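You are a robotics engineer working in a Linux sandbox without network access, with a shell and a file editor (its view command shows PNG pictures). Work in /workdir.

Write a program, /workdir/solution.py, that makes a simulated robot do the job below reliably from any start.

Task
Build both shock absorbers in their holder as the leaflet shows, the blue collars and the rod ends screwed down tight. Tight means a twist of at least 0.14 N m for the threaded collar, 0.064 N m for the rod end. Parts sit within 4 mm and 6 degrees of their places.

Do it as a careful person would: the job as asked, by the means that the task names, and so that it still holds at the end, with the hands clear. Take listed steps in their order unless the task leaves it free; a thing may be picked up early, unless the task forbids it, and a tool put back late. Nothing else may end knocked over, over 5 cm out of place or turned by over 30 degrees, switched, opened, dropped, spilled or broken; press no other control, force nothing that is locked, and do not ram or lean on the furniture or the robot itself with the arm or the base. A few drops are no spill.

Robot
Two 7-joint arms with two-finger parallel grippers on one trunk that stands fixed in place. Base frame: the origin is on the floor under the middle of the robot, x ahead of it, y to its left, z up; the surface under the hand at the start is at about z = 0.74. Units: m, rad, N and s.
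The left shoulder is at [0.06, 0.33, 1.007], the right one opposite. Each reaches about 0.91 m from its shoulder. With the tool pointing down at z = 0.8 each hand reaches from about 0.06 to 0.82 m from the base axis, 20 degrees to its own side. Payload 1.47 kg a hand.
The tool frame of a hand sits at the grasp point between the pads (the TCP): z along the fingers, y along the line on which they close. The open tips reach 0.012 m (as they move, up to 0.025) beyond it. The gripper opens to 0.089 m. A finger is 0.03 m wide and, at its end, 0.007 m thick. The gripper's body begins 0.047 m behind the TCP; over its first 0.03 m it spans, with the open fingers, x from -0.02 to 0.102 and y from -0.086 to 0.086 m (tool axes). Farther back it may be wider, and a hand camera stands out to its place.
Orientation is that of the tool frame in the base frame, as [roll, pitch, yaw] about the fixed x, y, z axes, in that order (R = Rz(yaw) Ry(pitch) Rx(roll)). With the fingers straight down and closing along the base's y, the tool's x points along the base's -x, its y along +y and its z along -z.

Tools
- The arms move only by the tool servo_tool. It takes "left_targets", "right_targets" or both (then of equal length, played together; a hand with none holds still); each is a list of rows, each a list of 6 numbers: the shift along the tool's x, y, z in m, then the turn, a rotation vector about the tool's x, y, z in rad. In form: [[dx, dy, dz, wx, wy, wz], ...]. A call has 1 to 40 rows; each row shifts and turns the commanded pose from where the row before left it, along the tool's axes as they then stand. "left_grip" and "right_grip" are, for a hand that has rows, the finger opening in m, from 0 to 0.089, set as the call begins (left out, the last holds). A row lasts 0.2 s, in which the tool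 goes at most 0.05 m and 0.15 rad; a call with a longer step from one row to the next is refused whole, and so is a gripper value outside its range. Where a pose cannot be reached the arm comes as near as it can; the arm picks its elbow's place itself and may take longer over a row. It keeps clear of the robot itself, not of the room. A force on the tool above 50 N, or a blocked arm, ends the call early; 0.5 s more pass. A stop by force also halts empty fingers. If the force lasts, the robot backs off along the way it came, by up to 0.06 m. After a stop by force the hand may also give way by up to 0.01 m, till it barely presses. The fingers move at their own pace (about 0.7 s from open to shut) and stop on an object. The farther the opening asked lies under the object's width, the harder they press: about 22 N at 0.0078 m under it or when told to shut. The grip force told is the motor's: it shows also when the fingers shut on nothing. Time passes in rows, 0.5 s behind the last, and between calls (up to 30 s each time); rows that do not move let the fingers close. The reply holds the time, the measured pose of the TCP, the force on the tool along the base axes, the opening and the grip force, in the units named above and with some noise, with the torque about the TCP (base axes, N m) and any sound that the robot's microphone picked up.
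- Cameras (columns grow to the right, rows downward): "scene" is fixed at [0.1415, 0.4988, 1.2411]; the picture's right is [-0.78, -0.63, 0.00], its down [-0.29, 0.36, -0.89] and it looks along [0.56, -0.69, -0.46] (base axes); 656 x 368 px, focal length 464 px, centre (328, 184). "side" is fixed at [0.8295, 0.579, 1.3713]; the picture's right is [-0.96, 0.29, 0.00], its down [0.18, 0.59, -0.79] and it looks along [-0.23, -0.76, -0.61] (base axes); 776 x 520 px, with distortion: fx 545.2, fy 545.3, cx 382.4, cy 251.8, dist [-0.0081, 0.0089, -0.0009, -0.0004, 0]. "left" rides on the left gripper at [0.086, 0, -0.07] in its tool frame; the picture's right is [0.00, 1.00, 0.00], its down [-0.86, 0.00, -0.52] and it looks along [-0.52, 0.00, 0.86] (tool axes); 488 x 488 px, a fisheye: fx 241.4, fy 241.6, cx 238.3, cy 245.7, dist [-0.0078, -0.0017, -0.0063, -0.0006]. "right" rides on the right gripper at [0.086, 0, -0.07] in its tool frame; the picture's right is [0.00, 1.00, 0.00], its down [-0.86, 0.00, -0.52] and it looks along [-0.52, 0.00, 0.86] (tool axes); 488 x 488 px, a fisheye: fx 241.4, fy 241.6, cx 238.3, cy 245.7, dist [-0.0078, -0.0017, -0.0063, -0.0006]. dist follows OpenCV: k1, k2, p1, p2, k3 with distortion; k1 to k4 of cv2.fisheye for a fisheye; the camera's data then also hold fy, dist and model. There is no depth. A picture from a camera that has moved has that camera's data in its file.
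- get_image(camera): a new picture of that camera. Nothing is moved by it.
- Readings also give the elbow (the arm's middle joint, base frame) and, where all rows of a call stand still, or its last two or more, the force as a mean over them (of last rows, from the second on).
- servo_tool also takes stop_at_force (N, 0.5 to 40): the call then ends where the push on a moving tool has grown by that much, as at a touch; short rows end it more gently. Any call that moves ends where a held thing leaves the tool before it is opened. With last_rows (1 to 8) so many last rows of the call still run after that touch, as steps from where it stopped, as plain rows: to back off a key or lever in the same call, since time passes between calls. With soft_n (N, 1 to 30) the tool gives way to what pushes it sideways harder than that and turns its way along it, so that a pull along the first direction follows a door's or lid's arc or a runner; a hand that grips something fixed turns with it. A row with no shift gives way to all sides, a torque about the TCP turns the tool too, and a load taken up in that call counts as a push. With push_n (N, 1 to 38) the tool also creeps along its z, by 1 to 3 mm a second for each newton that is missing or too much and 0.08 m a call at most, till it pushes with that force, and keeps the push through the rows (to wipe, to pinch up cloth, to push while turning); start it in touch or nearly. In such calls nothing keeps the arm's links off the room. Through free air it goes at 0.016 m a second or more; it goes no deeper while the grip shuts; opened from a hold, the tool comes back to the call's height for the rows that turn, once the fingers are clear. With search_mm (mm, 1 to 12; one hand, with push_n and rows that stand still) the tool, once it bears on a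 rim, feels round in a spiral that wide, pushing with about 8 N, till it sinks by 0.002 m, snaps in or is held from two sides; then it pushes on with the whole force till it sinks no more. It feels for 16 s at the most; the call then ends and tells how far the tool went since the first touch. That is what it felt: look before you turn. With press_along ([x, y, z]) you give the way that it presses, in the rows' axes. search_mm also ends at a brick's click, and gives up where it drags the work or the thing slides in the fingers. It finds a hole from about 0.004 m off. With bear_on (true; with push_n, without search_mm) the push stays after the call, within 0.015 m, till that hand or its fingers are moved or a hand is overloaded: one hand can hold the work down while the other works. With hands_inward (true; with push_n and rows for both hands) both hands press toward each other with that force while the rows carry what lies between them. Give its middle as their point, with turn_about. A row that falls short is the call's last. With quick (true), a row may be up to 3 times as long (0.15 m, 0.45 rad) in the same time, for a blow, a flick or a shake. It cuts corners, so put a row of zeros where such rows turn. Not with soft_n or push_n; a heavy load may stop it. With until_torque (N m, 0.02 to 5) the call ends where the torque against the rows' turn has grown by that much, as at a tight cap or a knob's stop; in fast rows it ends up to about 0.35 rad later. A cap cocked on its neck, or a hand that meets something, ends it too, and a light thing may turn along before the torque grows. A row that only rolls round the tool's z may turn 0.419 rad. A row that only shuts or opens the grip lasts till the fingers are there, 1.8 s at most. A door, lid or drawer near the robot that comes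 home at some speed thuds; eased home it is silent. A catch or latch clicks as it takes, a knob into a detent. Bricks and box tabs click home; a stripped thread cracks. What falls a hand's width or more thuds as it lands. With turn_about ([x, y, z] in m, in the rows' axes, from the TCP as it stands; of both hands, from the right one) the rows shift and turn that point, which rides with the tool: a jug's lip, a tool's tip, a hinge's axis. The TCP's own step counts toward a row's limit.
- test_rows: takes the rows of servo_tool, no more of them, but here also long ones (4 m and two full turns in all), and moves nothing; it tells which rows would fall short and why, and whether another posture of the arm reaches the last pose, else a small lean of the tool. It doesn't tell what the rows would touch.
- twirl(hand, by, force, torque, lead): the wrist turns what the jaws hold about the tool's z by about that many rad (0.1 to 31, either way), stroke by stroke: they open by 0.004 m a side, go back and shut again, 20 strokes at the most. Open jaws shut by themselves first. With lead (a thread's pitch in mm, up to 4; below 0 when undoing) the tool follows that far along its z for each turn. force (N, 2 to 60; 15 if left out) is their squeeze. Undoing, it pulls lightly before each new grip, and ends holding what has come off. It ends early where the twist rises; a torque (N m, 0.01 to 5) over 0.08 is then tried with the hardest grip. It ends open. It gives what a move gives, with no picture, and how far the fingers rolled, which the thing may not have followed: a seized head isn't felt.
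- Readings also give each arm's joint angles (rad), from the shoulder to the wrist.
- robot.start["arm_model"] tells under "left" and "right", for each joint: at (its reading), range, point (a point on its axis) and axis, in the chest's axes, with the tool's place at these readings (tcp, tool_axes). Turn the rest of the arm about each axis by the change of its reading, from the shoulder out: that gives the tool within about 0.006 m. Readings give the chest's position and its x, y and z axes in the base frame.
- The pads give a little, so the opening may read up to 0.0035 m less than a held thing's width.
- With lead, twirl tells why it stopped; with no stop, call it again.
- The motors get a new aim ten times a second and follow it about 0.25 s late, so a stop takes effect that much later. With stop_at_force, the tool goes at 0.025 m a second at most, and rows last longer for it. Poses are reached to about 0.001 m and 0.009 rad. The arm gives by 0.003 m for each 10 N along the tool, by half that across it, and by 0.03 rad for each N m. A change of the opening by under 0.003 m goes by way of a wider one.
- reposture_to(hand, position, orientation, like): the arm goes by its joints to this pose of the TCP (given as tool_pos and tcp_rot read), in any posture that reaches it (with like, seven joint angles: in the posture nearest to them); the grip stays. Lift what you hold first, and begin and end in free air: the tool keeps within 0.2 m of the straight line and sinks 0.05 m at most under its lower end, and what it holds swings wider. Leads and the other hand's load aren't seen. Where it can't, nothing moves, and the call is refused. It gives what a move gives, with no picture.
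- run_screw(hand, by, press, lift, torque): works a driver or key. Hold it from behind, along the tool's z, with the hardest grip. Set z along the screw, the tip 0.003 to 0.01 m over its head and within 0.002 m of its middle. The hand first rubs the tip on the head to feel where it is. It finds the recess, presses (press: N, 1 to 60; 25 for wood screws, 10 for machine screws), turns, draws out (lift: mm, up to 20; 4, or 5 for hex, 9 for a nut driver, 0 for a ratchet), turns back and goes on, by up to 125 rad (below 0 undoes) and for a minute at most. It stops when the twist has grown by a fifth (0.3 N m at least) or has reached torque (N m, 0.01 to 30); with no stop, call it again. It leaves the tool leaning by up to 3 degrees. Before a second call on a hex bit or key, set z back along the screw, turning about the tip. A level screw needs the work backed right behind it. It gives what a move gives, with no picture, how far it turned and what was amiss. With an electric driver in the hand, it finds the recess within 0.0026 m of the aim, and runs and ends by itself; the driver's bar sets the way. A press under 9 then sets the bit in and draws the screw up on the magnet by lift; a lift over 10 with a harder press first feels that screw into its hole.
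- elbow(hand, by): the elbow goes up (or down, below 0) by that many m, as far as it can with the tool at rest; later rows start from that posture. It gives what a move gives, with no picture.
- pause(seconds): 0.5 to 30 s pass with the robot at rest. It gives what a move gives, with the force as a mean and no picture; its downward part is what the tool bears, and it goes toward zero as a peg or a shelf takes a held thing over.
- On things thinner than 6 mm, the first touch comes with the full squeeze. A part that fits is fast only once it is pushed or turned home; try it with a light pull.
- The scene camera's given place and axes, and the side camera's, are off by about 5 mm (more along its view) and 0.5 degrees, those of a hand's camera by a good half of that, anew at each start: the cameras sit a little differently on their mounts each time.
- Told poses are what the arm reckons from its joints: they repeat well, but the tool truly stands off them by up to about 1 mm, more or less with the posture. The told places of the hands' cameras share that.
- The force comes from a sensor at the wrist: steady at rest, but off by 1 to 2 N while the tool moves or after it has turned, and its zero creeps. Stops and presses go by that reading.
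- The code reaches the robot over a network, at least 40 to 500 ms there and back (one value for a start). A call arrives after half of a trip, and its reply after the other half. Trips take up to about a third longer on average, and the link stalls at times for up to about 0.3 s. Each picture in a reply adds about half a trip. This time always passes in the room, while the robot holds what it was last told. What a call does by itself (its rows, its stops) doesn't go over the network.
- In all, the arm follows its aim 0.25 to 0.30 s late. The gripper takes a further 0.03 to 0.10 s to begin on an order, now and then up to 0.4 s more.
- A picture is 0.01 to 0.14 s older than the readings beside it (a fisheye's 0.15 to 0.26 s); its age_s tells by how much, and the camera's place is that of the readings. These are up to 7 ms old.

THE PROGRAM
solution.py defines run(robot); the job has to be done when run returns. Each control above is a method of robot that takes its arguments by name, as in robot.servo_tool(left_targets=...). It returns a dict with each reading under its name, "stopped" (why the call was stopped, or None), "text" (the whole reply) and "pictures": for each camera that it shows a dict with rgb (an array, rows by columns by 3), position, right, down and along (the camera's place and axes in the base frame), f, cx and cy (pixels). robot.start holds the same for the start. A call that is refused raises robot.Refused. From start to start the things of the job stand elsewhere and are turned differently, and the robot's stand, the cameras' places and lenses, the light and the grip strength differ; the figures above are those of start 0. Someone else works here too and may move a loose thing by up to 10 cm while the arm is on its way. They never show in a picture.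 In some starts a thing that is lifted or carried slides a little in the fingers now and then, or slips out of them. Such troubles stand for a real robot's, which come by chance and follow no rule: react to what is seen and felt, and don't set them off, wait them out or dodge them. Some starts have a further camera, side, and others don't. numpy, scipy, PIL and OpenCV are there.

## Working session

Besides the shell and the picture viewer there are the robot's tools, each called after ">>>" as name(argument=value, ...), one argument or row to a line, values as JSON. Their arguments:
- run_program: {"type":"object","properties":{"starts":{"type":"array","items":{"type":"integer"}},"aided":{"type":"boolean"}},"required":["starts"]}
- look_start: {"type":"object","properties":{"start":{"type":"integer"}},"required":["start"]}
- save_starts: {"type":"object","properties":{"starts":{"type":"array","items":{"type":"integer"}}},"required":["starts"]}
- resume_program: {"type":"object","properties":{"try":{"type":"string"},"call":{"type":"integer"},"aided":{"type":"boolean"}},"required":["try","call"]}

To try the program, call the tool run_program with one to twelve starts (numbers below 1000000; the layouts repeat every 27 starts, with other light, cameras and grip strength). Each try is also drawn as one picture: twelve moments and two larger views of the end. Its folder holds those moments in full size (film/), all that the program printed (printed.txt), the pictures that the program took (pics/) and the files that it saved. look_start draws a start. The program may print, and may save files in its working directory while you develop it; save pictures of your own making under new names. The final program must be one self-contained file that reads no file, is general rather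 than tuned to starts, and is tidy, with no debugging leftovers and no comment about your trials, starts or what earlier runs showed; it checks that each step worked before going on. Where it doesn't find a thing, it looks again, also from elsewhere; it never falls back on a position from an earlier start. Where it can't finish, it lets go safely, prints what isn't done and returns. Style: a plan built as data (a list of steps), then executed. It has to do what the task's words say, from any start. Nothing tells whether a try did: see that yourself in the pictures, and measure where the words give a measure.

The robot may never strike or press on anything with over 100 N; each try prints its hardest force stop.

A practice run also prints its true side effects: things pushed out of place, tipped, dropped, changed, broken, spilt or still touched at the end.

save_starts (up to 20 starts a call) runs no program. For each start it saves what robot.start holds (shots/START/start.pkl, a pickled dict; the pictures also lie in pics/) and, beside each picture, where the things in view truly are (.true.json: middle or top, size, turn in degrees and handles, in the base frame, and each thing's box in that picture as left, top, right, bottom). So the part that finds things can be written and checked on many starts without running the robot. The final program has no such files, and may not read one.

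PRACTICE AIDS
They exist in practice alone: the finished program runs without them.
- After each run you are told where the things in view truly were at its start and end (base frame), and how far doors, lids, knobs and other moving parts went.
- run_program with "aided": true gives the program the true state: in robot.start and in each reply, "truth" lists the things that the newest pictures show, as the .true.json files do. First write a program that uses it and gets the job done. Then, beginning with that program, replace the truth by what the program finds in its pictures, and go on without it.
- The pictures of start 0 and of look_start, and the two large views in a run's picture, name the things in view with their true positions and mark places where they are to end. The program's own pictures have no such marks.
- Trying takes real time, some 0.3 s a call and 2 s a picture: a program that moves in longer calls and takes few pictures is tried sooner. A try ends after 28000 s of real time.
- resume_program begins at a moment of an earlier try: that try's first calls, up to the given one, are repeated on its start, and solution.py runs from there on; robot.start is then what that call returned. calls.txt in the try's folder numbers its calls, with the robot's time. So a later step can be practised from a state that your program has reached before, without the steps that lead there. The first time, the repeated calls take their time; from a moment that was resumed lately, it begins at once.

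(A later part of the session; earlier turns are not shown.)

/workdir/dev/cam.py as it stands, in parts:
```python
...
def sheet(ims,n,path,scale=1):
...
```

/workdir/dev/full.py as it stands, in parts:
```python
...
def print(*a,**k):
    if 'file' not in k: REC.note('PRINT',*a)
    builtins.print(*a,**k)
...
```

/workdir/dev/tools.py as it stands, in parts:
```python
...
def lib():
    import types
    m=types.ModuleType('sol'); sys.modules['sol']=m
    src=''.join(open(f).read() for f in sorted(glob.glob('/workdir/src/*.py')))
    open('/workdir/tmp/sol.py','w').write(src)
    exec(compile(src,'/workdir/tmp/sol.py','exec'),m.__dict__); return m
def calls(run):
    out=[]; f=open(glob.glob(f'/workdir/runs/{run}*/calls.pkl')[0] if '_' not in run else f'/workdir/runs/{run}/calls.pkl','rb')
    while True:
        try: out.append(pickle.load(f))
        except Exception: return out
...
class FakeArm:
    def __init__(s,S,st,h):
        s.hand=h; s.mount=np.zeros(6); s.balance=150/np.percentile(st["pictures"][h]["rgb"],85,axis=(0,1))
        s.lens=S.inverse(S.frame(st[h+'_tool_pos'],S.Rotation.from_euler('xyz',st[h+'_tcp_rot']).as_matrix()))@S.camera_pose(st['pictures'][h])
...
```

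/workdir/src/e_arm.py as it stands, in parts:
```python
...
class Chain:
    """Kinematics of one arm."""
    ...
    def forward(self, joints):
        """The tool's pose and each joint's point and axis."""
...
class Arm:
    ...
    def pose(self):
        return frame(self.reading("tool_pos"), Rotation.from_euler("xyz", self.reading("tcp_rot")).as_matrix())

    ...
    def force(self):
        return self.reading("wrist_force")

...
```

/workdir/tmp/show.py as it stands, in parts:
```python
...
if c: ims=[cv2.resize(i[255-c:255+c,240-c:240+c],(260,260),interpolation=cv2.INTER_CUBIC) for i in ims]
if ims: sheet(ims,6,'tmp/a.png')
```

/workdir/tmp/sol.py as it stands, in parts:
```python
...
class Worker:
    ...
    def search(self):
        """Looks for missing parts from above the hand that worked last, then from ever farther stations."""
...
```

>>> run_program(
  starts=[0,1,3,5],
  aided=true,
)

```text
start 0: the program ran to its end; ended at 416 s after 201 calls; force stops 0; side effects: coilover body is still touched; picture: runs/025_start0/film.png
truly, at the start (base frame, m): shock body middle [0.711, 0.054, 0.762], turned -110.0 degrees; preload spacer middle [0.613, 0.204, 0.744], turned 114.0 degrees; bump stop middle [0.754, -0.077, 0.746], turned -107.0 degrees; coil spring middle [0.776, -0.194, 0.777], turned 152.0 degrees; spring cup middle [0.768, -0.136, 0.746], turned -163.0 degrees; shock body middle [0.683, -0.274, 0.762], turned -94.0 degrees; preload spacer middle [0.712, -0.393, 0.744], turned 88.0 degrees; bump stop middle [0.636, -0.356, 0.746], turned 178.0 degrees; coil spring middle [0.507, -0.209, 0.777], turned 133.0 degrees; spring cup middle [0.708, -0.482, 0.746], turned 76.0 degrees; threaded collar middle [0.552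, -0.054, 0.744], turned -106.0 degrees; rod end middle [0.717, 0.226, 0.756], turned -29.0 degrees; threaded collar middle [0.622, -0.147, 0.744], turned 53.0 degrees; rod end middle [0.532, -0.267, 0.756], turned 53.0 degrees; shock rest middle [0.669, -0.273, 0.752], turned -94.0 degrees; shock rest middle [0.698, 0.059, 0.752], turned -110.0 degrees
truly, at the end (base frame, m): shock body middle [0.711, 0.054, 0.762], turned -110.0 degrees; preload spacer middle [0.613, 0.204, 0.744], turned 114.0 degrees; bump stop middle [0.601, 0.011, 0.746], turned -122.0 degrees; coil spring middle [0.581, -0.328, 0.777], turned 76.0 degrees; spring cup middle [0.501, -0.108, 0.746], turned 138.0 degrees; shock body middle [0.68, -0.069, 0.923], turned 69.0 degrees; preload spacer middle [0.712, -0.393, 0.744], turned 88.0 degrees; bump stop middle [0.636, -0.356, 0.746], turned 178.0 degrees; coil spring middle [0.507, -0.209, 0.777], turned 133.0 degrees; spring cup middle [0.708, -0.482, 0.746], turned 76.0 degrees; threaded collar middle [0.552, -0.054, 0.744], turned -106.0 degrees; rod end middle [0.717, 0.226, 0.756], turned -29.0 degrees; threaded collar middle [0.622, -0.147, 0.744], turned 53.0 degrees; rod end middle [0.532, -0.267, 0.756], turned 53.0 degrees; shock rest middle [0.698, 0.059, 0.752], turned -110.0 degrees; shock rest middle [0.669, -0.27, 0.752], turned -97.0 degrees
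stand the left body: the shock body is no longer where it was
stand the left body: the shock body has slipped out of the right hand
stand the left body: the right hand did not get there: it fell short
stand the left body: the body did not go into its socket
stand the left body: the body did not go into its socket
stand the left body: the body did not go into its socket
Not done: stand the left body; stand the right body; fit the left collar; tighten the left collar; fit the right collar; tighten the right collar; fit the left preload spacer; fit the right preload spacer; fit the left bump stop; fit the right bump stop; fit the left coil spring; fit the right coil spring; fit the left spring cup; fit the right spring cup; start the left rod end; tighten the left rod end; start the right rod end; tighten the right rod end; take the hands away

start 1: the program ran to its end; ended at 53 s after 30 calls; force stops 0; side effects: none; picture: runs/025_start1/film.png
truly, at the start (base frame, m): shock body middle [0.621, 0.073, 0.762], turned -91.0 degrees; preload spacer middle [0.71, -0.023, 0.744], turned 129.0 degrees; bump stop middle [0.606, 0.13, 0.746], turned 43.0 degrees; coil spring middle [0.567, 0.186, 0.777], turned 68.0 degrees; spring cup middle [0.658, 0.17, 0.746], turned -169.0 degrees; shock body middle [0.674, -0.186, 0.762], turned -90.0 degrees; preload spacer middle [0.644, -0.278, 0.744], turned 32.0 degrees; bump stop middle [0.557, -0.324, 0.746], turned 161.0 degrees; coil spring middle [0.62, -0.34, 0.777], turned 168.0 degrees; spring cup middle [0.501, -0.056, 0.746], turned -41.0 degrees; threaded collar middle [0.431, -0.017, 0.744], turned -178.0 degrees; rod end middle [0.759, 0.158, 0.756], turned -66.0 degrees; threaded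 collar middle [0.577, -0.068, 0.744], turned -114.0 degrees; rod end middle [0.716, -0.129, 0.756], turned 146.0 degrees; shock rest middle [0.607, 0.073, 0.752], turned -91.0 degrees; shock rest middle [0.66, -0.186, 0.752], turned -90.0 degrees
truly, at the end (base frame, m): shock body middle [0.621, 0.073, 0.762], turned -91.0 degrees; preload spacer middle [0.71, -0.023, 0.744], turned 129.0 degrees; bump stop middle [0.606, 0.13, 0.746], turned 43.0 degrees; coil spring middle [0.567, 0.186, 0.777], turned 68.0 degrees; spring cup middle [0.658, 0.17, 0.746], turned -169.0 degrees; shock body middle [0.674, -0.186, 0.762], turned -90.0 degrees; preload spacer middle [0.644, -0.278, 0.744], turned 32.0 degrees; bump stop middle [0.557, -0.324, 0.746], turned 161.0 degrees; coil spring middle [0.62, -0.34, 0.777], turned 168.0 degrees; spring cup middle [0.501, -0.056, 0.746], turned -41.0 degrees; threaded collar middle [0.431, -0.017, 0.744], turned -178.0 degrees; rod end middle [0.759, 0.158, 0.756], turned -66.0 degrees; threaded collar middle [0.577, -0.068, 0.744], turned -114.0 degrees; rod end middle [0.716, -0.129, 0.756], turned 146.0 degrees; shock rest middle [0.66, -0.186, 0.752], turned -90.0 degrees; post collar middle [0.525, 0.405, 0.744], turned -90.0 degrees
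look over the bench: the right hand did not get there: stopped in row 26 (right hand): the arm was blocked (forearm on something outside); the commanded pose is now the measured one
look over the bench: the right arm was stopped: stopped (right hand): the arm was blocked; the commanded pose is now the measured one
look over the bench: the right hand did not get there: stopped in row 26 (right hand): the arm was blocked (forearm on something outside); the commanded pose is now the measured one
Not done: look over the bench; make room; stand the left body; stand the right body; fit the left collar; tighten the left collar; fit the right collar; tighten the right collar; fit the left preload spacer; fit the right preload spacer; fit the left bump stop; fit the right bump stop; fit the left coil spring; fit the right coil spring; fit the left spring cup; fit the right spring cup; start the left rod end; tighten the left rod end; start the right rod end; tighten the right rod end; take the hands away

start 3: the program ran to its end; ended at 915 s after 533 calls; force stops 1, the hardest at 50 N; side effects: none; picture: runs/025_start3/film.png
truly, at the start (base frame, m): shock body middle [0.68, 0.053, 0.762], turned -112.0 degrees; preload spacer middle [0.576, -0.02, 0.744], turned 81.0 degrees; bump stop middle [0.503, -0.006, 0.746], turned -172.0 degrees; coil spring middle [0.576, 0.199, 0.777], turned 45.0 degrees; spring cup middle [0.75, -0.189, 0.746], turned 168.0 degrees; shock body middle [0.52, -0.193, 0.762], turned -115.0 degrees; preload spacer middle [0.533, -0.276, 0.744], turned 152.0 degrees; bump stop middle [0.693, -0.139, 0.746], turned -92.0 degrees; coil spring middle [0.742, -0.242, 0.777], turned -169.0 degrees; spring cup middle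 [0.678, -0.26, 0.746], turned 133.0 degrees; threaded collar middle [0.728, -0.026, 0.744], turned 75.0 degrees; rod end middle [0.67, 0.236, 0.756], turned 168.0 degrees; threaded collar middle [0.563, -0.089, 0.744], turned -140.0 degrees; rod end middle [0.466, -0.026, 0.756], turned -65.0 degrees; shock rest middle [0.508, -0.187, 0.752], turned -115.0 degrees; shock rest middle [0.667, 0.058, 0.752], turned -112.0 degrees
truly, at the end (base frame, m): shock body middle [0.63, -0.102, 0.812], turned 90.0 degrees; preload spacer middle [0.576, -0.02, 0.744], turned 81.0 degrees; bump stop middle [0.503, -0.006, 0.746], turned -172.0 degrees; coil spring middle [0.576, 0.199, 0.777], turned 45.0 degrees; spring cup middle [0.511, -0.337, 0.746], turned 92.0 degrees; shock body middle [0.63, -0.018, 0.812], turned 86.0 degrees; preload spacer middle [0.533, -0.276, 0.744], turned 152.0 degrees; bump stop middle [0.693, -0.139, 0.746], turned -92.0 degrees; coil spring middle [0.742, -0.242, 0.777], turned -169.0 degrees; spring cup middle [0.678, -0.26, 0.746], turned 133.0 degrees; threaded collar middle [0.63, -0.018, 0.776], turned 54.0 degrees; rod end middle [0.67, 0.236, 0.756], turned 168.0 degrees; threaded collar middle [0.563, -0.089, 0.744], turned -140.0 degrees; rod end middle [0.466, -0.026, 0.756], turned -65.0 degrees; shock rest middle [0.667, 0.058, 0.752], turned -111.0 degrees; shock rest middle [0.508, -0.187, 0.752], turned -115.0 degrees
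tighten the left collar: the collar did not get tight
tighten the left collar: the collar did not get tight
tighten the left collar: the collar did not get tight
Not done: tighten the left collar; fit the right collar; tighten the right collar; fit the left preload spacer; fit the right preload spacer; fit the left bump stop; fit the right bump stop; fit the left coil spring; fit the right coil spring; fit the left spring cup; fit the right spring cup; start the left rod end; tighten the left rod end; start the right rod end; tighten the right rod end; take the hands away

start 5: the program ran to its end; ended at 611 s after 340 calls; force stops 2, the hardest at 50 N; side effects: none; picture: runs/025_start5/film.png
truly, at the start (base frame, m): shock body middle [0.622, 0.093, 0.762], turned -69.0 degrees; preload spacer middle [0.421, 0.146, 0.744], turned -50.0 degrees; bump stop middle [0.739, -0.014, 0.746], turned 122.0 degrees; coil spring middle [0.625, 0.234, 0.777], turned 120.0 degrees; spring cup middle [0.674, 0.016, 0.746], turned -126.0 degrees; shock body middle [0.599, -0.197, 0.762], turned -78.0 degrees; preload spacer middle [0.666, -0.425, 0.744], turned -180.0 degrees; bump stop middle [0.615, -0.3, 0.746], turned 6.0 degrees; coil spring middle [0.551, -0.047, 0.777], turned 142.0 degrees; spring cup middle [0.4, -0.234, 0.746], turned -55.0 degrees; threaded collar middle [0.705, -0.064, 0.744], turned -112.0 degrees; rod end middle [0.692, 0.242, 0.756], turned 47.0 degrees; threaded collar middle [0.874, -0.351, 0.744], turned -44.0 degrees; rod end middle [0.734, -0.176, 0.756], turned -153.0 degrees; shock rest middle [0.608, 0.088, 0.752], turned -69.0 degrees; speed controller middle [0.58, 0.35, 0.75], turned -90.0 degrees
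truly, at the end (base frame, m): shock body middle [0.63, -0.102, 0.812], turned 90.0 degrees; preload spacer middle [0.421, 0.146, 0.744], turned -50.0 degrees; bump stop middle [0.739, -0.014, 0.746], turned 122.0 degrees; coil spring middle [0.625, 0.234, 0.777], turned 120.0 degrees; spring cup middle [0.674, 0.016, 0.746], turned -126.0 degrees; shock body middle [0.63, -0.018, 0.812], turned 87.0 degrees; preload spacer middle [0.666, -0.425, 0.744], turned -180.0 degrees; bump stop middle [0.615, -0.3, 0.746], turned 6.0 degrees; coil spring middle [0.489, -0.08, 0.777], turned 127.0 degrees; spring cup middle [0.4, -0.234, 0.746], turned -55.0 degrees; threaded collar middle [0.63, -0.018, 0.776], turned -86.0 degrees; rod end middle [0.692, 0.242, 0.756], turned 47.0 degrees; rod end middle [0.734, -0.176, 0.756], turned -153.0 degrees; shock rest middle [0.608, 0.088, 0.752], turned -70.0 degrees; shock rest middle [0.586, -0.2, 0.752], turned -78.0 degrees; shock leaflet middle [0.885, -0.091, 0.873], turned -94.0 degrees
look over the bench: the right hand did not get there: stopped in row 26 (right hand): the arm was blocked (forearm on something outside); the commanded pose is now the measured one
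look over the bench: the right arm was stopped: stopped (right hand): the arm was blocked (forearm on something outside); the commanded pose is now the measured one
tighten the left collar: the collar did not get tight
tighten the left collar: the right hand did not get there: it fell short
tighten the left collar: the right hand did not get there: it fell short
Not done: tighten the left collar; fit the right collar; tighten the right collar; fit the left preload spacer; fit the right preload spacer; fit the left bump stop; fit the right bump stop; fit the left coil spring; fit the right coil spring; fit the left spring cup; fit the right spring cup; start the left rod end; tighten the left rod end; start the right rod end; tighten the right rod end; take the hands away
```

```bash
cd /workdir; cut -c1-250 runs/025_start1/calls.log | head -24; cat > tmp/t1.py <<'EOF'
from tools import *
S=lib()
for run in ('025_start1','025_start5'):
  C=calls(run); ch=S.Chain(C[0][2],'right')
  for i,(n,k,r) in enumerate(C[:16]):
    if 'clock' in r: print(i,n,r['right_joint angles'],r['right_elbow'],ch.forward(np.array(r['right_joint angles']))[1][3:].round(3).tolist(),bool(r['stopped']) if 'stopped' in r else '')
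EOF
./py tmp/t1.py
```

```text
# ===== look over the bench (after call 0)
1 t0.9 servo l n=1 p[447.2,119.4,1023.1] az180.0 l0.1 F[0.0,-0.1,-0.2] T[0.02,0.0,0.0] w88.7/0.1
2 t4.7 repos l  p[380.2,359.7,1019.8] az-0.1 l0.2 F[-2.1,1.0,-1.1] T[-0.16,-0.53,0.14] w88.7/0.2
3 t6.2 servo l n=1 grip=0.0 p[379.8,360.2,1019.9] az0.0 l0.1 F[-2.1,1.1,-0.7] T[-0.16,-0.54,0.14] w0.0/22.8
4 t7.1 servo r n=1 p[414.3,-206.5,1018.9] az180.0 l0.0 F[-0.1,-0.1,0.0] T[0.01,-0.01,0.0] w88.7/0.0
5 t11.0 repos r  p[379.8,-360.3,1019.6] az0.0 l0.3 F[-1.5,0.4,0.4] T[-0.05,-0.22,0.02] w88.7/0.0
6 t12.5 servo r n=1 grip=0.0 p[380.2,-359.6,1020.7] az0.1 l0.3 F[-1.0,0.3,0.2] T[-0.04,-0.15,0.01] w0.0/22.7
7 t13.5 servo r n=1 p[380.1,-359.6,1020.6] az0.1 l0.3 F[-1.3,0.4,0.1] T[-0.06,-0.19,0.01] w0.0/22.9
8 t15.2 repos r  p[520.3,-149.9,1009.8] az-0.2 l25.1 F[-1.5,0.8,0.2] T[-0.09,-0.22,-0.03] w0.0/22.5
9 t16.1 servo r n=1 p[519.6,-150.4,1009.9] az0.2 l25.1 F[-2.0,0.7,-0.2] T[-0.09,-0.3,-0.04] w0.0/22.5
10 get_image camera=right
# fit 1.00 moved [ 0.8  1.6 -2.4] [0. 0. 0.]
11 t23.3 servo r n=26 p[460.7,-276.6,917.8] az70.6 l19.3 F[-1.7,0.2,-0.1] T[-0.01,-0.24,-0.07] w0.0/22.8 stopped=stopped in row 26 (right hand): the arm was blocked (forearm on something outside); the commanded pose is now the measured one hardest pr
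# PRINT look over the bench: the right hand did not get there: stopped in row 26 (right hand): the arm was blocked (forearm on something outside); the commanded pose is now the measured one
12 t24.6 servo r n=3 p[458.2,-271.8,922.7] az71.3 l18.6 F[-1.1,0.0,0.0] T[0.01,-0.15,-0.04] w0.0/23.3 stopped=stopped in row 3 (right hand): the arm was blocked (forearm on something outside); the commanded pose is now the measured one hardest press 
13 t26.4 servo l n=1 p[379.9,360.2,1019.5] az-0.0 l0.1 F[-2.3,1.2,-0.7] T[-0.17,-0.57,0.13] w0.0/22.1 hardest press of base, trunk or arm so far=51 N stops so far=2
14 t27.3 repos l  p[379.9,360.2,1019.6] az-0.0 l0.1 F[-2.2,1.3,-0.7] T[-0.19,-0.56,0.14] w0.0/23.0 hardest press of base, trunk or arm so far=51 N stops so far=2
15 t28.3 servo l n=1 grip=0.0 p[380.0,360.2,1020.3] az-0.0 l0.1 F[-2.1,1.3,-0.7] T[-0.2,-0.53,0.14] w0.0/22.9 hardest press of base, trunk or arm so far=51 N stops so far=2
16 t29.3 servo r n=3 p[455.8,-269.4,926.6] az72.0 l18.0 F[-1.2,0.3,0.3] T[-0.05,-0.21,-0.05] w0.0/22.4 stopped=stopped in row 2 (right hand): the arm was blocked (forearm on something outside); the commanded pose is now the measured one hardest press
17 t31.4 repos r  p[451.5,-270.0,929.0] az68.5 l17.2 F[-1.4,0.1,0.4] T[-0.03,-0.19,-0.05] w0.0/22.9 stopped=stopped (right hand): the arm was blocked; the commanded pose is now the measured one hardest press of base, trunk or arm so far=51 N stops so
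# PRINT look over the bench: the right arm was stopped: stopped (right hand): the arm was blocked; the commanded pose is now the measured one
18 t32.5 servo r n=2 p[451.2,-270.0,940.0] az68.5 l17.2 F[-1.5,0.6,-0.2] T[-0.07,-0.21,-0.06] w0.0/22.1 hardest press of base, trunk or arm so far=51 N stops so far=4
19 t34.2 servo l n=1 p[380.1,360.3,1020.7] az0.0 l0.1 F[-2.3,1.6,-0.8] T[-0.25,-0.57,0.14] w0.0/22.2 hardest press of base, trunk or arm so far=51 N stops so far=4
20 t35.2 repos l  p[380.0,360.2,1020.7] az0.0 l0.1 F[-2.3,1.3,-0.6] T[-0.2,-0.57,0.13] w0.0/23.1 hardest press of base, trunk or arm so far=51 N stops so far=4
0 start [0.569, -0.356, -0.202, 2.239, -0.073, 1.251, -2.74] [0.0201, -0.3681, 1.3001] [[0.02, -0.368, 1.3], [0.344, -0.236, 1.266], [0.344, -0.236, 1.266], [0.414, -0.206, 1.169]] False
1 servo_tool [0.569, -0.356, -0.202, 2.239, -0.073, 1.251, -2.74] [0.0201, -0.3681, 1.3001] [[0.02, -0.368, 1.3], [0.344, -0.236, 1.266], [0.344, -0.236, 1.266], [0.414, -0.206, 1.169]] False
2 reposture_to [0.569, -0.356, -0.202, 2.239, -0.073, 1.251, -2.74] [0.0201, -0.3681, 1.3001] [[0.02, -0.368, 1.3], [0.344, -0.236, 1.266], [0.344, -0.236, 1.266], [0.414, -0.206, 1.169]] False
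3 servo_tool [0.569, -0.356, -0.202, 2.239, -0.073, 1.251, -2.74] [0.0201, -0.3681, 1.3001] [[0.02, -0.368, 1.3], [0.344, -0.236, 1.266], [0.344, -0.236, 1.266], [0.414, -0.206, 1.169]] False
4 servo_tool [0.569, -0.356, -0.202, 2.239, -0.073, 1.251, -2.74] [0.0201, -0.3681, 1.3001] [[0.02, -0.368, 1.3], [0.344, -0.236, 1.266], [0.344, -0.236, 1.266], [0.414, -0.206, 1.169]] False
5 reposture_to [-0.101, -0.541, 0.003, 2.388, 0.007, 1.293, -0.101] [-0.045, -0.3189, 1.285] [[-0.045, -0.319, 1.285], [0.304, -0.353, 1.266], [0.304, -0.353, 1.266], [0.38, -0.361, 1.169]] False
6 servo_tool [-0.101, -0.538, 0.01, 2.381, 0.0, 1.299, -0.094] [-0.0441, -0.3189, 1.2859] [[-0.044, -0.319, 1.285], [0.305, -0.351, 1.268], [0.305, -0.351, 1.268], [0.38, -0.359, 1.171]] False
7 servo_tool [-0.101, -0.538, 0.01, 2.381, 0.0, 1.299, -0.094] [-0.0441, -0.3189, 1.2859] [[-0.044, -0.319, 1.285], [0.305, -0.351, 1.268], [0.305, -0.351, 1.268], [0.38, -0.359, 1.171]] False
8 reposture_to [0.419, -0.204, 0.009, 2.279, -0.281, 0.686, 0.616] [0.0522, -0.3329, 1.3051] [[0.053, -0.333, 1.305], [0.36, -0.193, 1.207], [0.36, -0.193, 1.207], [0.457, -0.149, 1.145]] False
9 servo_tool [0.419, -0.211, 0.005, 2.286, -0.274, 0.679, 0.6] [0.051, -0.3341, 1.3052] [[0.051, -0.334, 1.304], [0.358, -0.195, 1.207], [0.358, -0.195, 1.207], [0.456, -0.151, 1.146]] False
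11 servo_tool [0.562, -0.267, -0.555, 2.485, 0.255, 0.78, -1.389] [0.0461, -0.372, 1.301] [[0.046, -0.372, 1.301], [0.359, -0.342, 1.146], [0.359, -0.342, 1.146], [0.445, -0.325, 1.059]] True
12 servo_tool [0.56, -0.276, -0.536, 2.477, 0.232, 0.808, -1.363] [0.0441, -0.372, 1.301] [[0.044, -0.372, 1.301], [0.359, -0.338, 1.152], [0.359, -0.338, 1.152], [0.444, -0.318, 1.064]] True
13 servo_tool [0.559, -0.274, -0.534, 2.477, 0.23, 0.808, -1.363] [0.0441, -0.372, 1.301] [[0.044, -0.372, 1.301], [0.36, -0.337, 1.151], [0.36, -0.337, 1.151], [0.444, -0.318, 1.064]] False
14 reposture_to [0.559, -0.274, -0.534, 2.477, 0.23, 0.808, -1.363] [0.0441, -0.372, 1.301] [[0.044, -0.372, 1.301], [0.36, -0.337, 1.151], [0.36, -0.337, 1.151], [0.444, -0.318, 1.064]] False
15 servo_tool [0.559, -0.274, -0.534, 2.477, 0.23, 0.808, -1.363] [0.0441, -0.372, 1.301] [[0.044, -0.372, 1.301], [0.36, -0.337, 1.151], [0.36, -0.337, 1.151], [0.444, -0.318, 1.064]] False
0 start [-1.054, -0.367, 0.834, 2.056, 0.276, 1.344, 2.826] [0.058, -0.248, 1.2929] [[0.058, -0.248, 1.293], [0.398, -0.337, 1.29], [0.398, -0.337, 1.29], [0.47, -0.361, 1.193]] False
1 servo_tool [-1.054, -0.367, 0.834, 2.056, 0.276, 1.344, 2.826] [0.058, -0.248, 1.2929] [[0.058, -0.248, 1.293], [0.398, -0.337, 1.29], [0.398, -0.337, 1.29], [0.47, -0.361, 1.193]] False
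2 reposture_to [-1.054, -0.367, 0.834, 2.056, 0.276, 1.344, 2.826] [0.058, -0.248, 1.2929] [[0.058, -0.248, 1.293], [0.398, -0.337, 1.29], [0.398, -0.337, 1.29], [0.47, -0.361, 1.193]] False
3 servo_tool [-1.054, -0.367, 0.834, 2.056, 0.276, 1.344, 2.826] [0.058, -0.248, 1.2929] [[0.058, -0.248, 1.293], [0.398, -0.337, 1.29], [0.398, -0.337, 1.29], [0.47, -0.361, 1.193]] False
4 servo_tool [-1.054, -0.367, 0.834, 2.056, 0.276, 1.344, 2.826] [0.058, -0.248, 1.2929] [[0.058, -0.248, 1.293], [0.398, -0.337, 1.29], [0.398, -0.337, 1.29], [0.47, -0.361, 1.193]] False
5 reposture_to [-0.112, -0.539, 0.016, 2.386, 0.009, 1.293, -0.101] [-0.0449, -0.3171, 1.2849] [[-0.045, -0.318, 1.285], [0.304, -0.352, 1.267], [0.304, -0.352, 1.267], [0.38, -0.36, 1.17]] False
6 servo_tool [-0.113, -0.543, 0.014, 2.388, 0.007, 1.293, -0.101] [-0.0449, -0.3171, 1.2849] [[-0.046, -0.317, 1.285], [0.303, -0.353, 1.267], [0.303, -0.353, 1.267], [0.379, -0.361, 1.17]] False
7 servo_tool [-0.113, -0.543, 0.014, 2.388, 0.007, 1.293, -0.101] [-0.0449, -0.3171, 1.2849] [[-0.046, -0.317, 1.285], [0.303, -0.353, 1.267], [0.303, -0.353, 1.267], [0.379, -0.361, 1.17]] False
8 reposture_to [0.41, -0.208, 0.014, 2.281, -0.271, 0.682, 0.599] [0.0509, -0.333, 1.305] [[0.051, -0.333, 1.304], [0.359, -0.195, 1.208], [0.359, -0.195, 1.208], [0.457, -0.151, 1.146]] False
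9 servo_tool [0.408, -0.206, 0.019, 2.279, -0.278, 0.686, 0.614] [0.0517, -0.3331, 1.3051] [[0.052, -0.333, 1.305], [0.359, -0.193, 1.208], [0.359, -0.193, 1.208], [0.457, -0.15, 1.146]] False
11 servo_tool [0.56, -0.272, -0.55, 2.498, 0.26, 0.77, -1.386] [0.0439, -0.372, 1.3011] [[0.044, -0.372, 1.301], [0.357, -0.342, 1.143], [0.357, -0.342, 1.143], [0.442, -0.324, 1.057]] True
12 servo_tool [0.559, -0.269, -0.548, 2.496, 0.257, 0.775, -1.384] [0.0449, -0.3721, 1.301] [[0.045, -0.372, 1.301], [0.357, -0.341, 1.143], [0.357, -0.341, 1.143], [0.442, -0.323, 1.056]] True
13 servo_tool [0.559, -0.269, -0.548, 2.498, 0.257, 0.773, -1.386] [0.0449, -0.3721, 1.301] [[0.045, -0.372, 1.301], [0.357, -0.341, 1.143], [0.357, -0.341, 1.143], [0.442, -0.323, 1.056]] False
14 reposture_to [0.559, -0.269, -0.548, 2.498, 0.257, 0.773, -1.386] [0.0449, -0.3721, 1.301] [[0.045, -0.372, 1.301], [0.357, -0.341, 1.143], [0.357, -0.341, 1.143], [0.442, -0.323, 1.056]] False
15 servo_tool [0.559, -0.269, -0.548, 2.498, 0.257, 0.773, -1.386] [0.0449, -0.3721, 1.301] [[0.045, -0.372, 1.301], [0.357, -0.341, 1.143], [0.357, -0.341, 1.143], [0.442, -0.323, 1.056]] False
```

View /workdir/runs/025_start1/film.png

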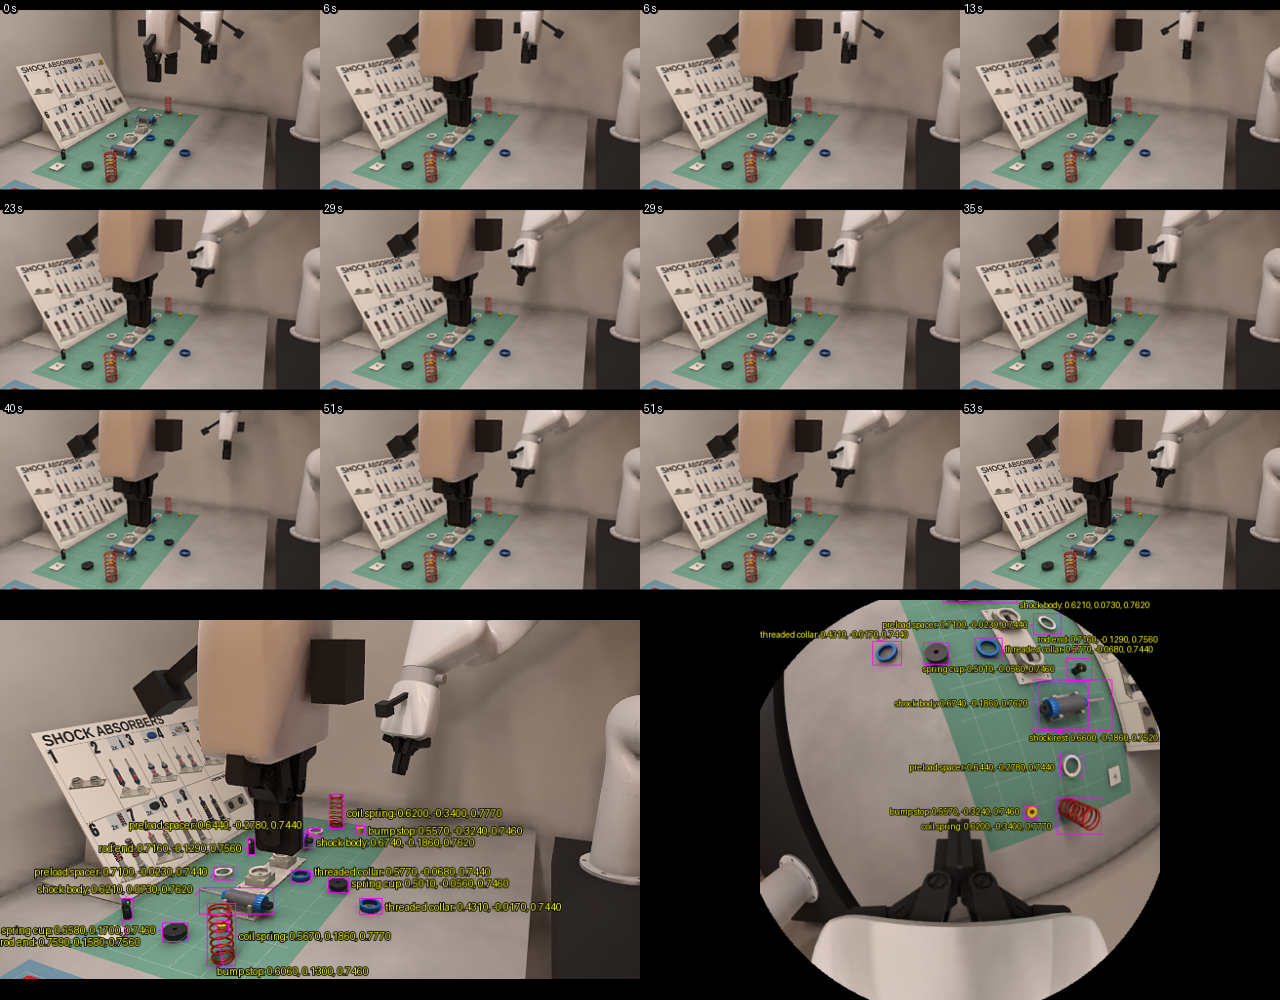

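```bash
cd /workdir && cat > lg <<'EOF'
#!/bin/bash
# lg run from to : compact log lines by line number; lg run : notes only
cd /workdir; F=runs/$1/calls.log
f() { sed -e 's/stopped=stopped in/STOP/; s/; the commanded pose.*//; s/ (\(left\|right\) hand)//; s/hardest press.*//; s/hardest force.*//; s/servo //; s/get_image camera=/PIC /; s/stop_at_force/saf/; s/ t[0-9.]* / /' | if [ -z "$T" ]; then sed -e 's/ T\[[^]]*\]//'; else cat; fi | cut -c1-${W:-190}; }
if [ -z "$2" ]; then grep -n '^#' $F | grep -E "${G:-====|PRINT|Error}" | f; else sed -n "$2,$3p" $F | f; fi
EOF
chmod +x lg; G='.' ./lg 025_start0 | head -70
```

```text
1:# ===== look over the bench (after call 0)
12:# fit 1.00 moved [ 0.7 -0.9  3.9] [0.  0.  0.2]
43:# holder [680.1, -109.4, 740.0] z[0.0, 0.0, 1.0] yaw0.1
44:# shock body [648.3, 76.5, 762.0] z[0.943, -0.334, 0.0] yaw0.0 0.78
45:# shock body [617.5, -268.5, 762.0] z[0.997, -0.078, 0.0] yaw0.0 0.73
46:# coil spring [507.1, -208.6, 740.0] z[0.0, 0.0, 1.0] yaw0.0 0.73
47:# coil spring [776.5, -193.3, 740.0] z[0.0, 0.0, 1.0] yaw0.0 0.71
48:# threaded collar [551.6, -53.3, 740.0] z[0.0, 0.0, 1.0] yaw0.0 0.79
49:# threaded collar [621.9, -147.3, 740.0] z[0.0, 0.0, 1.0] yaw0.0 0.79
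50:# preload spacer [612.6, 204.0, 740.0] z[0.0, 0.0, 1.0] yaw0.0 0.72
51:# preload spacer [713.0, -392.4, 740.0] z[0.0, 0.0, 1.0] yaw0.0 0.71
52:# bump stop [636.3, -355.8, 740.0] z[0.0, 0.0, 1.0] yaw0.0 0.83
53:# bump stop [754.5, -76.3, 740.0] z[0.0, 0.0, 1.0] yaw0.0 0.82
54:# spring cup [767.8, -135.7, 740.0] z[0.0, 0.0, 1.0] yaw0.0 0.85
55:# spring cup [709.1, -482.2, 740.0] z[0.0, 0.0, 1.0] yaw0.0 0.84
56:# rod end [532.3, -266.5, 740.0] z[0.0, 0.0, 1.0] yaw142.5 0.76
57:# rod end [716.5, 225.4, 740.0] z[0.0, 0.0, 1.0] yaw51.0 0.75
58:# ===== make room (after call 40)
66:# identify coil spring 0.62
67:# sight coil spring True [776.1, -192.8, 740.0] z[0.0, 0.0, 1.0] yaw0.0 err[0.1, 1.2, 0.5] true yaw152.0 tilt0
77:# identify bump stop 0.71
78:# sight bump stop True [754.0, -76.7, 740.0] z[0.0, 0.0, 1.0] yaw0.0 err[-0.0, 0.3, 0.0] true yaw-107.0 tilt0
88:# identify spring cup 0.48
89:# sight spring cup True [768.9, -134.3, 740.0] z[0.0, 0.0, 1.0] yaw0.0 err[0.9, 1.7, 0.5] true yaw-163.0 tilt0
96:# ===== stand the left body (after call 71)
100:# identify shock body 0.37
101:# PRINT stand the left body: the shock body is no longer where it was
105:# identify shock body 0.53
106:# identify shock body 0.67
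107:# identify shock body 0.39
110:# identify shock body 0.46
111:# sight shock body True [614.5, -268.5, 762.0] z[0.997, -0.078, 0.0] yaw0.0 err[-1.7, 0.2, 0.0] true yaw-94.0 tilt90
116:# PRINT stand the left body: the shock body has slipped out of the right hand
119:# identify shock body 0.56
120:# identify shock body 0.68
121:# identify shock body 0.39
123:# PRINT stand the left body: the right hand did not get there: it fell short
127:# identify shock body 0.43
128:# sight shock body True [607.9, -262.4, 762.0] z[0.991, -0.131, 0.0] yaw0.0 err[-0.7, -0.2, 2.0] true yaw-95.0 tilt94
135:# fit 0.78 moved [-0.5 -0.3 -0.9] [-1.   0.2  0.8]
136:# hold shock body [507.2, -0.0, 916.1] z[0.6, 0.45, 0.662] yaw-79.3 err[-0.6, -1.9, -1.6] true yaw-30.0 tilt50
139:# fit 0.49 moved [-0.6  1.  -0.1] [-0.6 -0.2  0.7]
150:# fit 0.50 moved [ 3.9  1.1 -0.5] [ 1.  -2.1  0. ]
151:# hold shock body [682.9, -67.6, 785.4] z[-0.035, -0.013, 0.999] yaw0.0 err[-0.5, -0.5, -2.6] true yaw68.0 tilt2
183:# PRINT stand the left body: the body did not go into its socket
187:# fit 0.48 moved [-0.2 -0.6  0.1] [-0.5  1.  -0. ]
188:# hold shock body [680.1, -69.0, 784.8] z[0.023, 0.011, 1.0] yaw0.1 err[0.6, -0.2, -0.2] true yaw69.0 tilt2
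217:# PRINT stand the left body: the body did not go into its socket
221:# fit 0.48 moved [-1.  -0.7 -0. ] [-0.5  1.1 -0. ]
222:# hold shock body [679.8, -70.6, 784.4] z[0.021, 0.015, 1.0] yaw0.1 err[1.3, -0.6, 0.3] true yaw69.0 tilt2
251:# PRINT stand the left body: the body did not go into its socket
253:# PRINT Not done: stand the left body; stand the right body; fit the left collar; tighten the left collar; fit the right collar; tighten the right collar; fit the left preload spacer; fi
```

```bash
cd /workdir && ./lg 025_start0 97 160 | grep -v '^#'; cat > tmp/pics.py <<'EOF'
# pics.py run cols crop n...
from tools import *
C=calls(sys.argv[1]); c=int(sys.argv[3]); off=0
import re
m=re.search(r'after call (\d+)',open(f'runs/{sys.argv[1]}/calls.log').readline()); off=int(m.group(1)) if m else 0
nums=[int(l.split()[0]) for l in open(f'runs/{sys.argv[1]}/calls.log') if l[0].isdigit() and 'REFUSED' not in l]
ims=[]
for n in map(int,sys.argv[4:]):
    i=np.ascontiguousarray(list(C[nums.index(n)+1][2]['pictures'].values())[0]['rgb'])
    if c: i=cv2.resize(i[max(0,245-c):245+c,240-c:240+c],(330,330),interpolation=cv2.INTER_CUBIC)
    cv2.putText(i,str(n),(2,14),0,0.5,(255,255,0)); ims.append(i)
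sheet(ims,int(sys.argv[2]),'tmp/a.png')
EOF
grep -n get_image runs/025_start0/calls.log | awk -F'[: ]' '$2>70{printf $2" "}'
```

```text
72 r n=3 p[499.6,-102.6,859.4] az-89.9 l39.6 F[0.0,-0.3,-0.4] w46.1/0.0
73 r n=24 grip=0.0404 p[628.9,-268.0,820.9] az-4.8 l0.5 F[0.0,-1.3,-0.9] w40.0/0.1
74 PIC right
75 r n=12 p[627.7,-268.7,939.7] az-4.8 l0.5 F[0.1,-1.1,-1.2] w40.0/0.1
76 r n=6 p[627.7,-268.8,939.3] az-4.8 l0.5 F[0.2,-1.0,-1.0] w40.0/0.0
77 PIC right
78 r n=6 grip=0.0404 p[626.6,-268.7,821.0] az-3.2 l0.5 F[-0.1,-1.1,-1.1] w40.0/0.2
79 PIC right
80 r n=1 p[625.8,-268.3,807.9] az-4.4 l0.6 F[0.3,-1.1,-0.8] w40.0/0.1
81 r n=8 saf=4 p[626.1,-267.5,776.9] az-4.4 l0.5 F[0.2,0.1,0.0] w40.0/0.0
82 r n=1 grip=0.0 p[626.1,-267.6,776.9] az-4.5 l0.6 F[0.0,-0.1,0.2] w28.1/22.2
83 r n=24 p[626.1,-269.8,954.0] az-4.6 l1.1 F[-0.7,-0.4,2.2] w0.0/17.8 STOP row 7: the held thing left the tool
84 r n=6 p[624.9,-269.3,950.4] az-4.5 l0.7 F[0.1,0.2,-0.2] w0.0/17.7
85 PIC right
86 r n=6 grip=0.0404 p[615.7,-262.4,817.4] az-7.4 l0.5 F[0.1,0.2,-0.1] w40.0/0.0
87 r n=12 p[617.4,-262.7,936.7] az-7.5 l0.3 F[-0.2,0.2,-0.1] w40.0/0.0
88 r n=6 grip=0.0404 p[615.9,-263.0,818.0] az-7.4 l0.5 F[0.0,-0.1,0.1] w40.0/0.0
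89 PIC right
90 r n=1 p[616.0,-263.4,804.5] az-7.4 l0.3 F[0.0,0.1,0.1] w40.0/0.1
91 r n=8 saf=4 p[615.9,-263.0,773.8] az-7.4 l0.4 F[0.4,0.0,0.0] w40.0/0.0
92 r n=1 grip=0.0 p[615.4,-263.1,773.5] az-7.4 l0.4 F[0.0,0.0,0.1] w27.7/21.9
93 r n=23 p[513.9,-6.6,927.2] az79.1 l64.5 F[-0.5,0.6,-0.5] w27.7/22.5
94 l n=14 grip=0.05 p[568.4,114.2,1009.8] az-70.0 l64.7 F[-0.7,-1.2,3.4] w50.4/0.0
95 PIC right
96 l n=3 p[557.4,72.0,982.3] az-70.5 l65.9 F[-0.7,-1.2,3.6] w50.4/0.2
97 PIC left
98 l n=1 p[554.4,70.5,979.8] az-70.7 l66.7 F[-0.6,-1.0,3.6] w50.4/0.0
99 l n=6 saf=5 p[551.7,47.2,969.4] az-70.7 l66.7 F[0.0,-0.1,0.0] w50.4/0.0
100 l n=1 grip=0.0 p[551.1,47.3,969.4] az-70.7 l66.7 F[0.0,-0.3,0.0] w23.8/22.2
101 r n=1 grip=0.05 p[513.8,-6.4,927.0] az79.0 l64.4 F[-0.6,0.4,0.6] w49.7/0.0
102 r n=2 p[526.8,-77.6,961.8] az78.9 l64.3 F[-0.6,0.7,0.6] w49.7/0.0
103 r n=2 p[527.6,-77.4,1006.8] az78.9 l64.3 F[-0.1,0.2,0.5] w49.7/0.1
104 repos r  p[379.9,-360.5,1019.8] az-0.3 l0.0 F[0.0,0.1,-0.2] w49.7/0.1
105 r n=1 p[380.3,-360.1,1019.8] az0.4 l0.1 F[-0.1,0.0,-0.1] w49.7/0.1
106 l n=33 p[671.1,-72.4,869.0] az24.8 l39.9 F[-0.4,-0.3,-1.2] w23.8/22.3
107 PIC left
108 l n=2 p[670.6,-72.3,857.6] az24.8 l37.5 F[-0.6,-0.3,-1.6] w23.8/22.2
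109 l n=1 p[671.5,-71.3,859.0] az24.9 l37.5 F[-0.3,-0.2,-1.7] w23.8/22.4
110 l n=18 saf=6 p[671.7,-71.8,838.6] az24.8 l37.6 F[0.0,0.0,0.6] w23.8/22.1 STOP row 14: the force on the tool changed by as much as was asked
111 l n=2 p[671.9,-72.0,857.2] az24.8 l37.5 F[0.0,0.1,-1.2] w23.8/22.2
112 l n=1 p[674.0,-71.6,858.2] az24.9 l37.5 F[-0.2,0.0,-0.8] w23.8/21.9
113 l n=1 p[673.5,-70.4,857.8] az24.8 l37.6 F[0.2,-0.1,-1.1] w23.8/21.8
114 l n=1 p[674.2,-71.8,858.6] az24.8 l37.5 F[0.1,0.1,-1.1] w23.8/22.0
115 l n=18 saf=6 p[674.3,-72.1,840.0] az24.9 l37.6 F[0.2,0.2,0.3] w23.8/22.4 STOP row 13: the force on the tool changed by as much as was asked
116 l n=2 p[669.1,-70.4,857.8] az24.8 l37.6 F[-0.1,0.2,-1.1] w23.8/22.3
74 77 79 85 89 95 97 107 141 172 
```

```bash
cd /workdir && ./py tmp/pics.py 025_start0 3 0 74 85 89 95 97 107; ./py - <<'EOF'
from tools import *
C=calls('025_start0')
for i in (74,79,83,85,86,89,95,97,100,107,141):
    print(i,[(t['name'],t['centre'],t['yaw'],t['tilt']) for t in C[i][2].get('truth',[]) if 'shock' in t['name'] and t['centre'][1]<0.04 and 'leaf' not in t['name']])
print(C[83][2]['text'][:900]); print(C[86][2]['text'][:700]); print([t for t in C[107][2]['truth'] if 'body' in t['name']][:1])
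EOF
```

```text
74 [('shock body', [0.683, -0.274, 0.762], -94.0, 90), ('shock rest', [0.669, -0.273, 0.752], -94.0, 0)]
79 [('shock body', [0.683, -0.274, 0.762], -94.0, 90), ('shock rest', [0.669, -0.273, 0.752], -94.0, 0)]
83 [('shock body', [0.675, -0.271, 0.76], -95.0, 94), ('shock rest', [0.669, -0.27, 0.752], -96.0, 0)]
85 [('shock body', [0.675, -0.271, 0.76], -95.0, 94), ('shock rest', [0.669, -0.27, 0.752], -96.0, 0)]
86 [('shock body', [0.675, -0.271, 0.76], -95.0, 94), ('shock rest', [0.669, -0.27, 0.752], -96.0, 0)]
89 [('shock body', [0.675, -0.271, 0.76], -95.0, 94), ('shock rest', [0.669, -0.27, 0.752], -96.0, 0)]
95 [('shock body', [0.548, 0.032, 0.962], -30.0, 50)]
97 [('shock body', [0.548, 0.032, 0.962], -30.0, 50)]
100 [('shock body', [0.548, 0.032, 0.962], -30.0, 50)]
107 [('shock body', [0.681, -0.068, 0.855], 68.0, 2), ('shock rest', [0.669, -0.27, 0.752], -97.0, 0)]
141 [('shock body', [0.681, -0.068, 0.852], 69.0, 2), ('shock rest', [0.669, -0.27, 0.752], -97.0, 0)]
clock: 201.7
left_tool_pos: [0.3798, 0.3597, 1.0192]
left_tcp_rot: [3.139, 0.003, -0.002]
left_wrist_force: [-2.3, -1.6, 2.6]
left_wrist_torque: [0.24, -0.28, 0.01]
left_gripper_width: 0.0
left_finger_force: 17.6
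left_joint angles: [-0.091, -0.534, -0.003, 2.384, 0.002, 1.297, -0.094]
left_elbow: [-0.0439, 0.321, 1.2859]
right_tool_pos: [0.6261, -0.2698, 0.954]
right_tcp_rot: [-3.131, -0.016, -0.081]
right_wrist_force: [-0.7, -0.4, 2.2]
right_wrist_torque: [0.05, -0.1, -0.02]
right_gripper_width: 0.0
right_finger_force: 17.8
right_joint angles: [-0.099, 0.339, 0.236, 1.656, -0.079, 1.14, 0.236]
right_elbow: [0.206, -0.332, 1.2659]
right joints allow a turn about the tool's z of: [2.967, -3.84]
chest position: [-0.0003, 0.0002, 1.007]
chest axes: [[1.0, 0.0, 0.0005], [0.0, 1.0, -0.0001], [-0.0005, 0.0001, 1.0]]
stopped in row 7 (right hand): the held thing left the tool; the commanded pos
clock: 208.3
left_tool_pos: [0.3802, 0.3598, 1.0193]
left_tcp_rot: [3.139, 0.003, -0.002]
left_wrist_force: [-1.3, -1.4, 3.1]
left_wrist_torque: [0.23, -0.16, 0.0]
left_gripper_width: 0.0
left_finger_force: 17.7
left_joint angles: [-0.091, -0.536, -0.003, 2.384, 0.002, 1.297, -0.094]
left_elbow: [-0.0439, 0.321, 1.2859]
right_tool_pos: [0.6157, -0.2624, 0.8174]
right_tcp_rot: [3.138, 0.007, -0.129]
right_wrist_force: [0.1, 0.2, -0.1]
right_wrist_torque: [-0.02, 0.04, 0.0]
right_gripper_width: 0.04
right_finger_force: 0.0
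right_joint angles: [-0.056, 0.492, 0.197, 1.838, -0.127, 0.831, 0.335]
right_elbow: [0.2441, -0.33, 1.241]
right joints allow a turn about the tool's z of: [3.316, -3.84]
c
[{'name': 'shock body', 'centre': [0.711, 0.054, 0.762], 'size': [0.028, 0.028, 0.134], 'yaw': -110.0, 'tilt': 90, 'foot_top_z': [0.748, 0.776]}]
```

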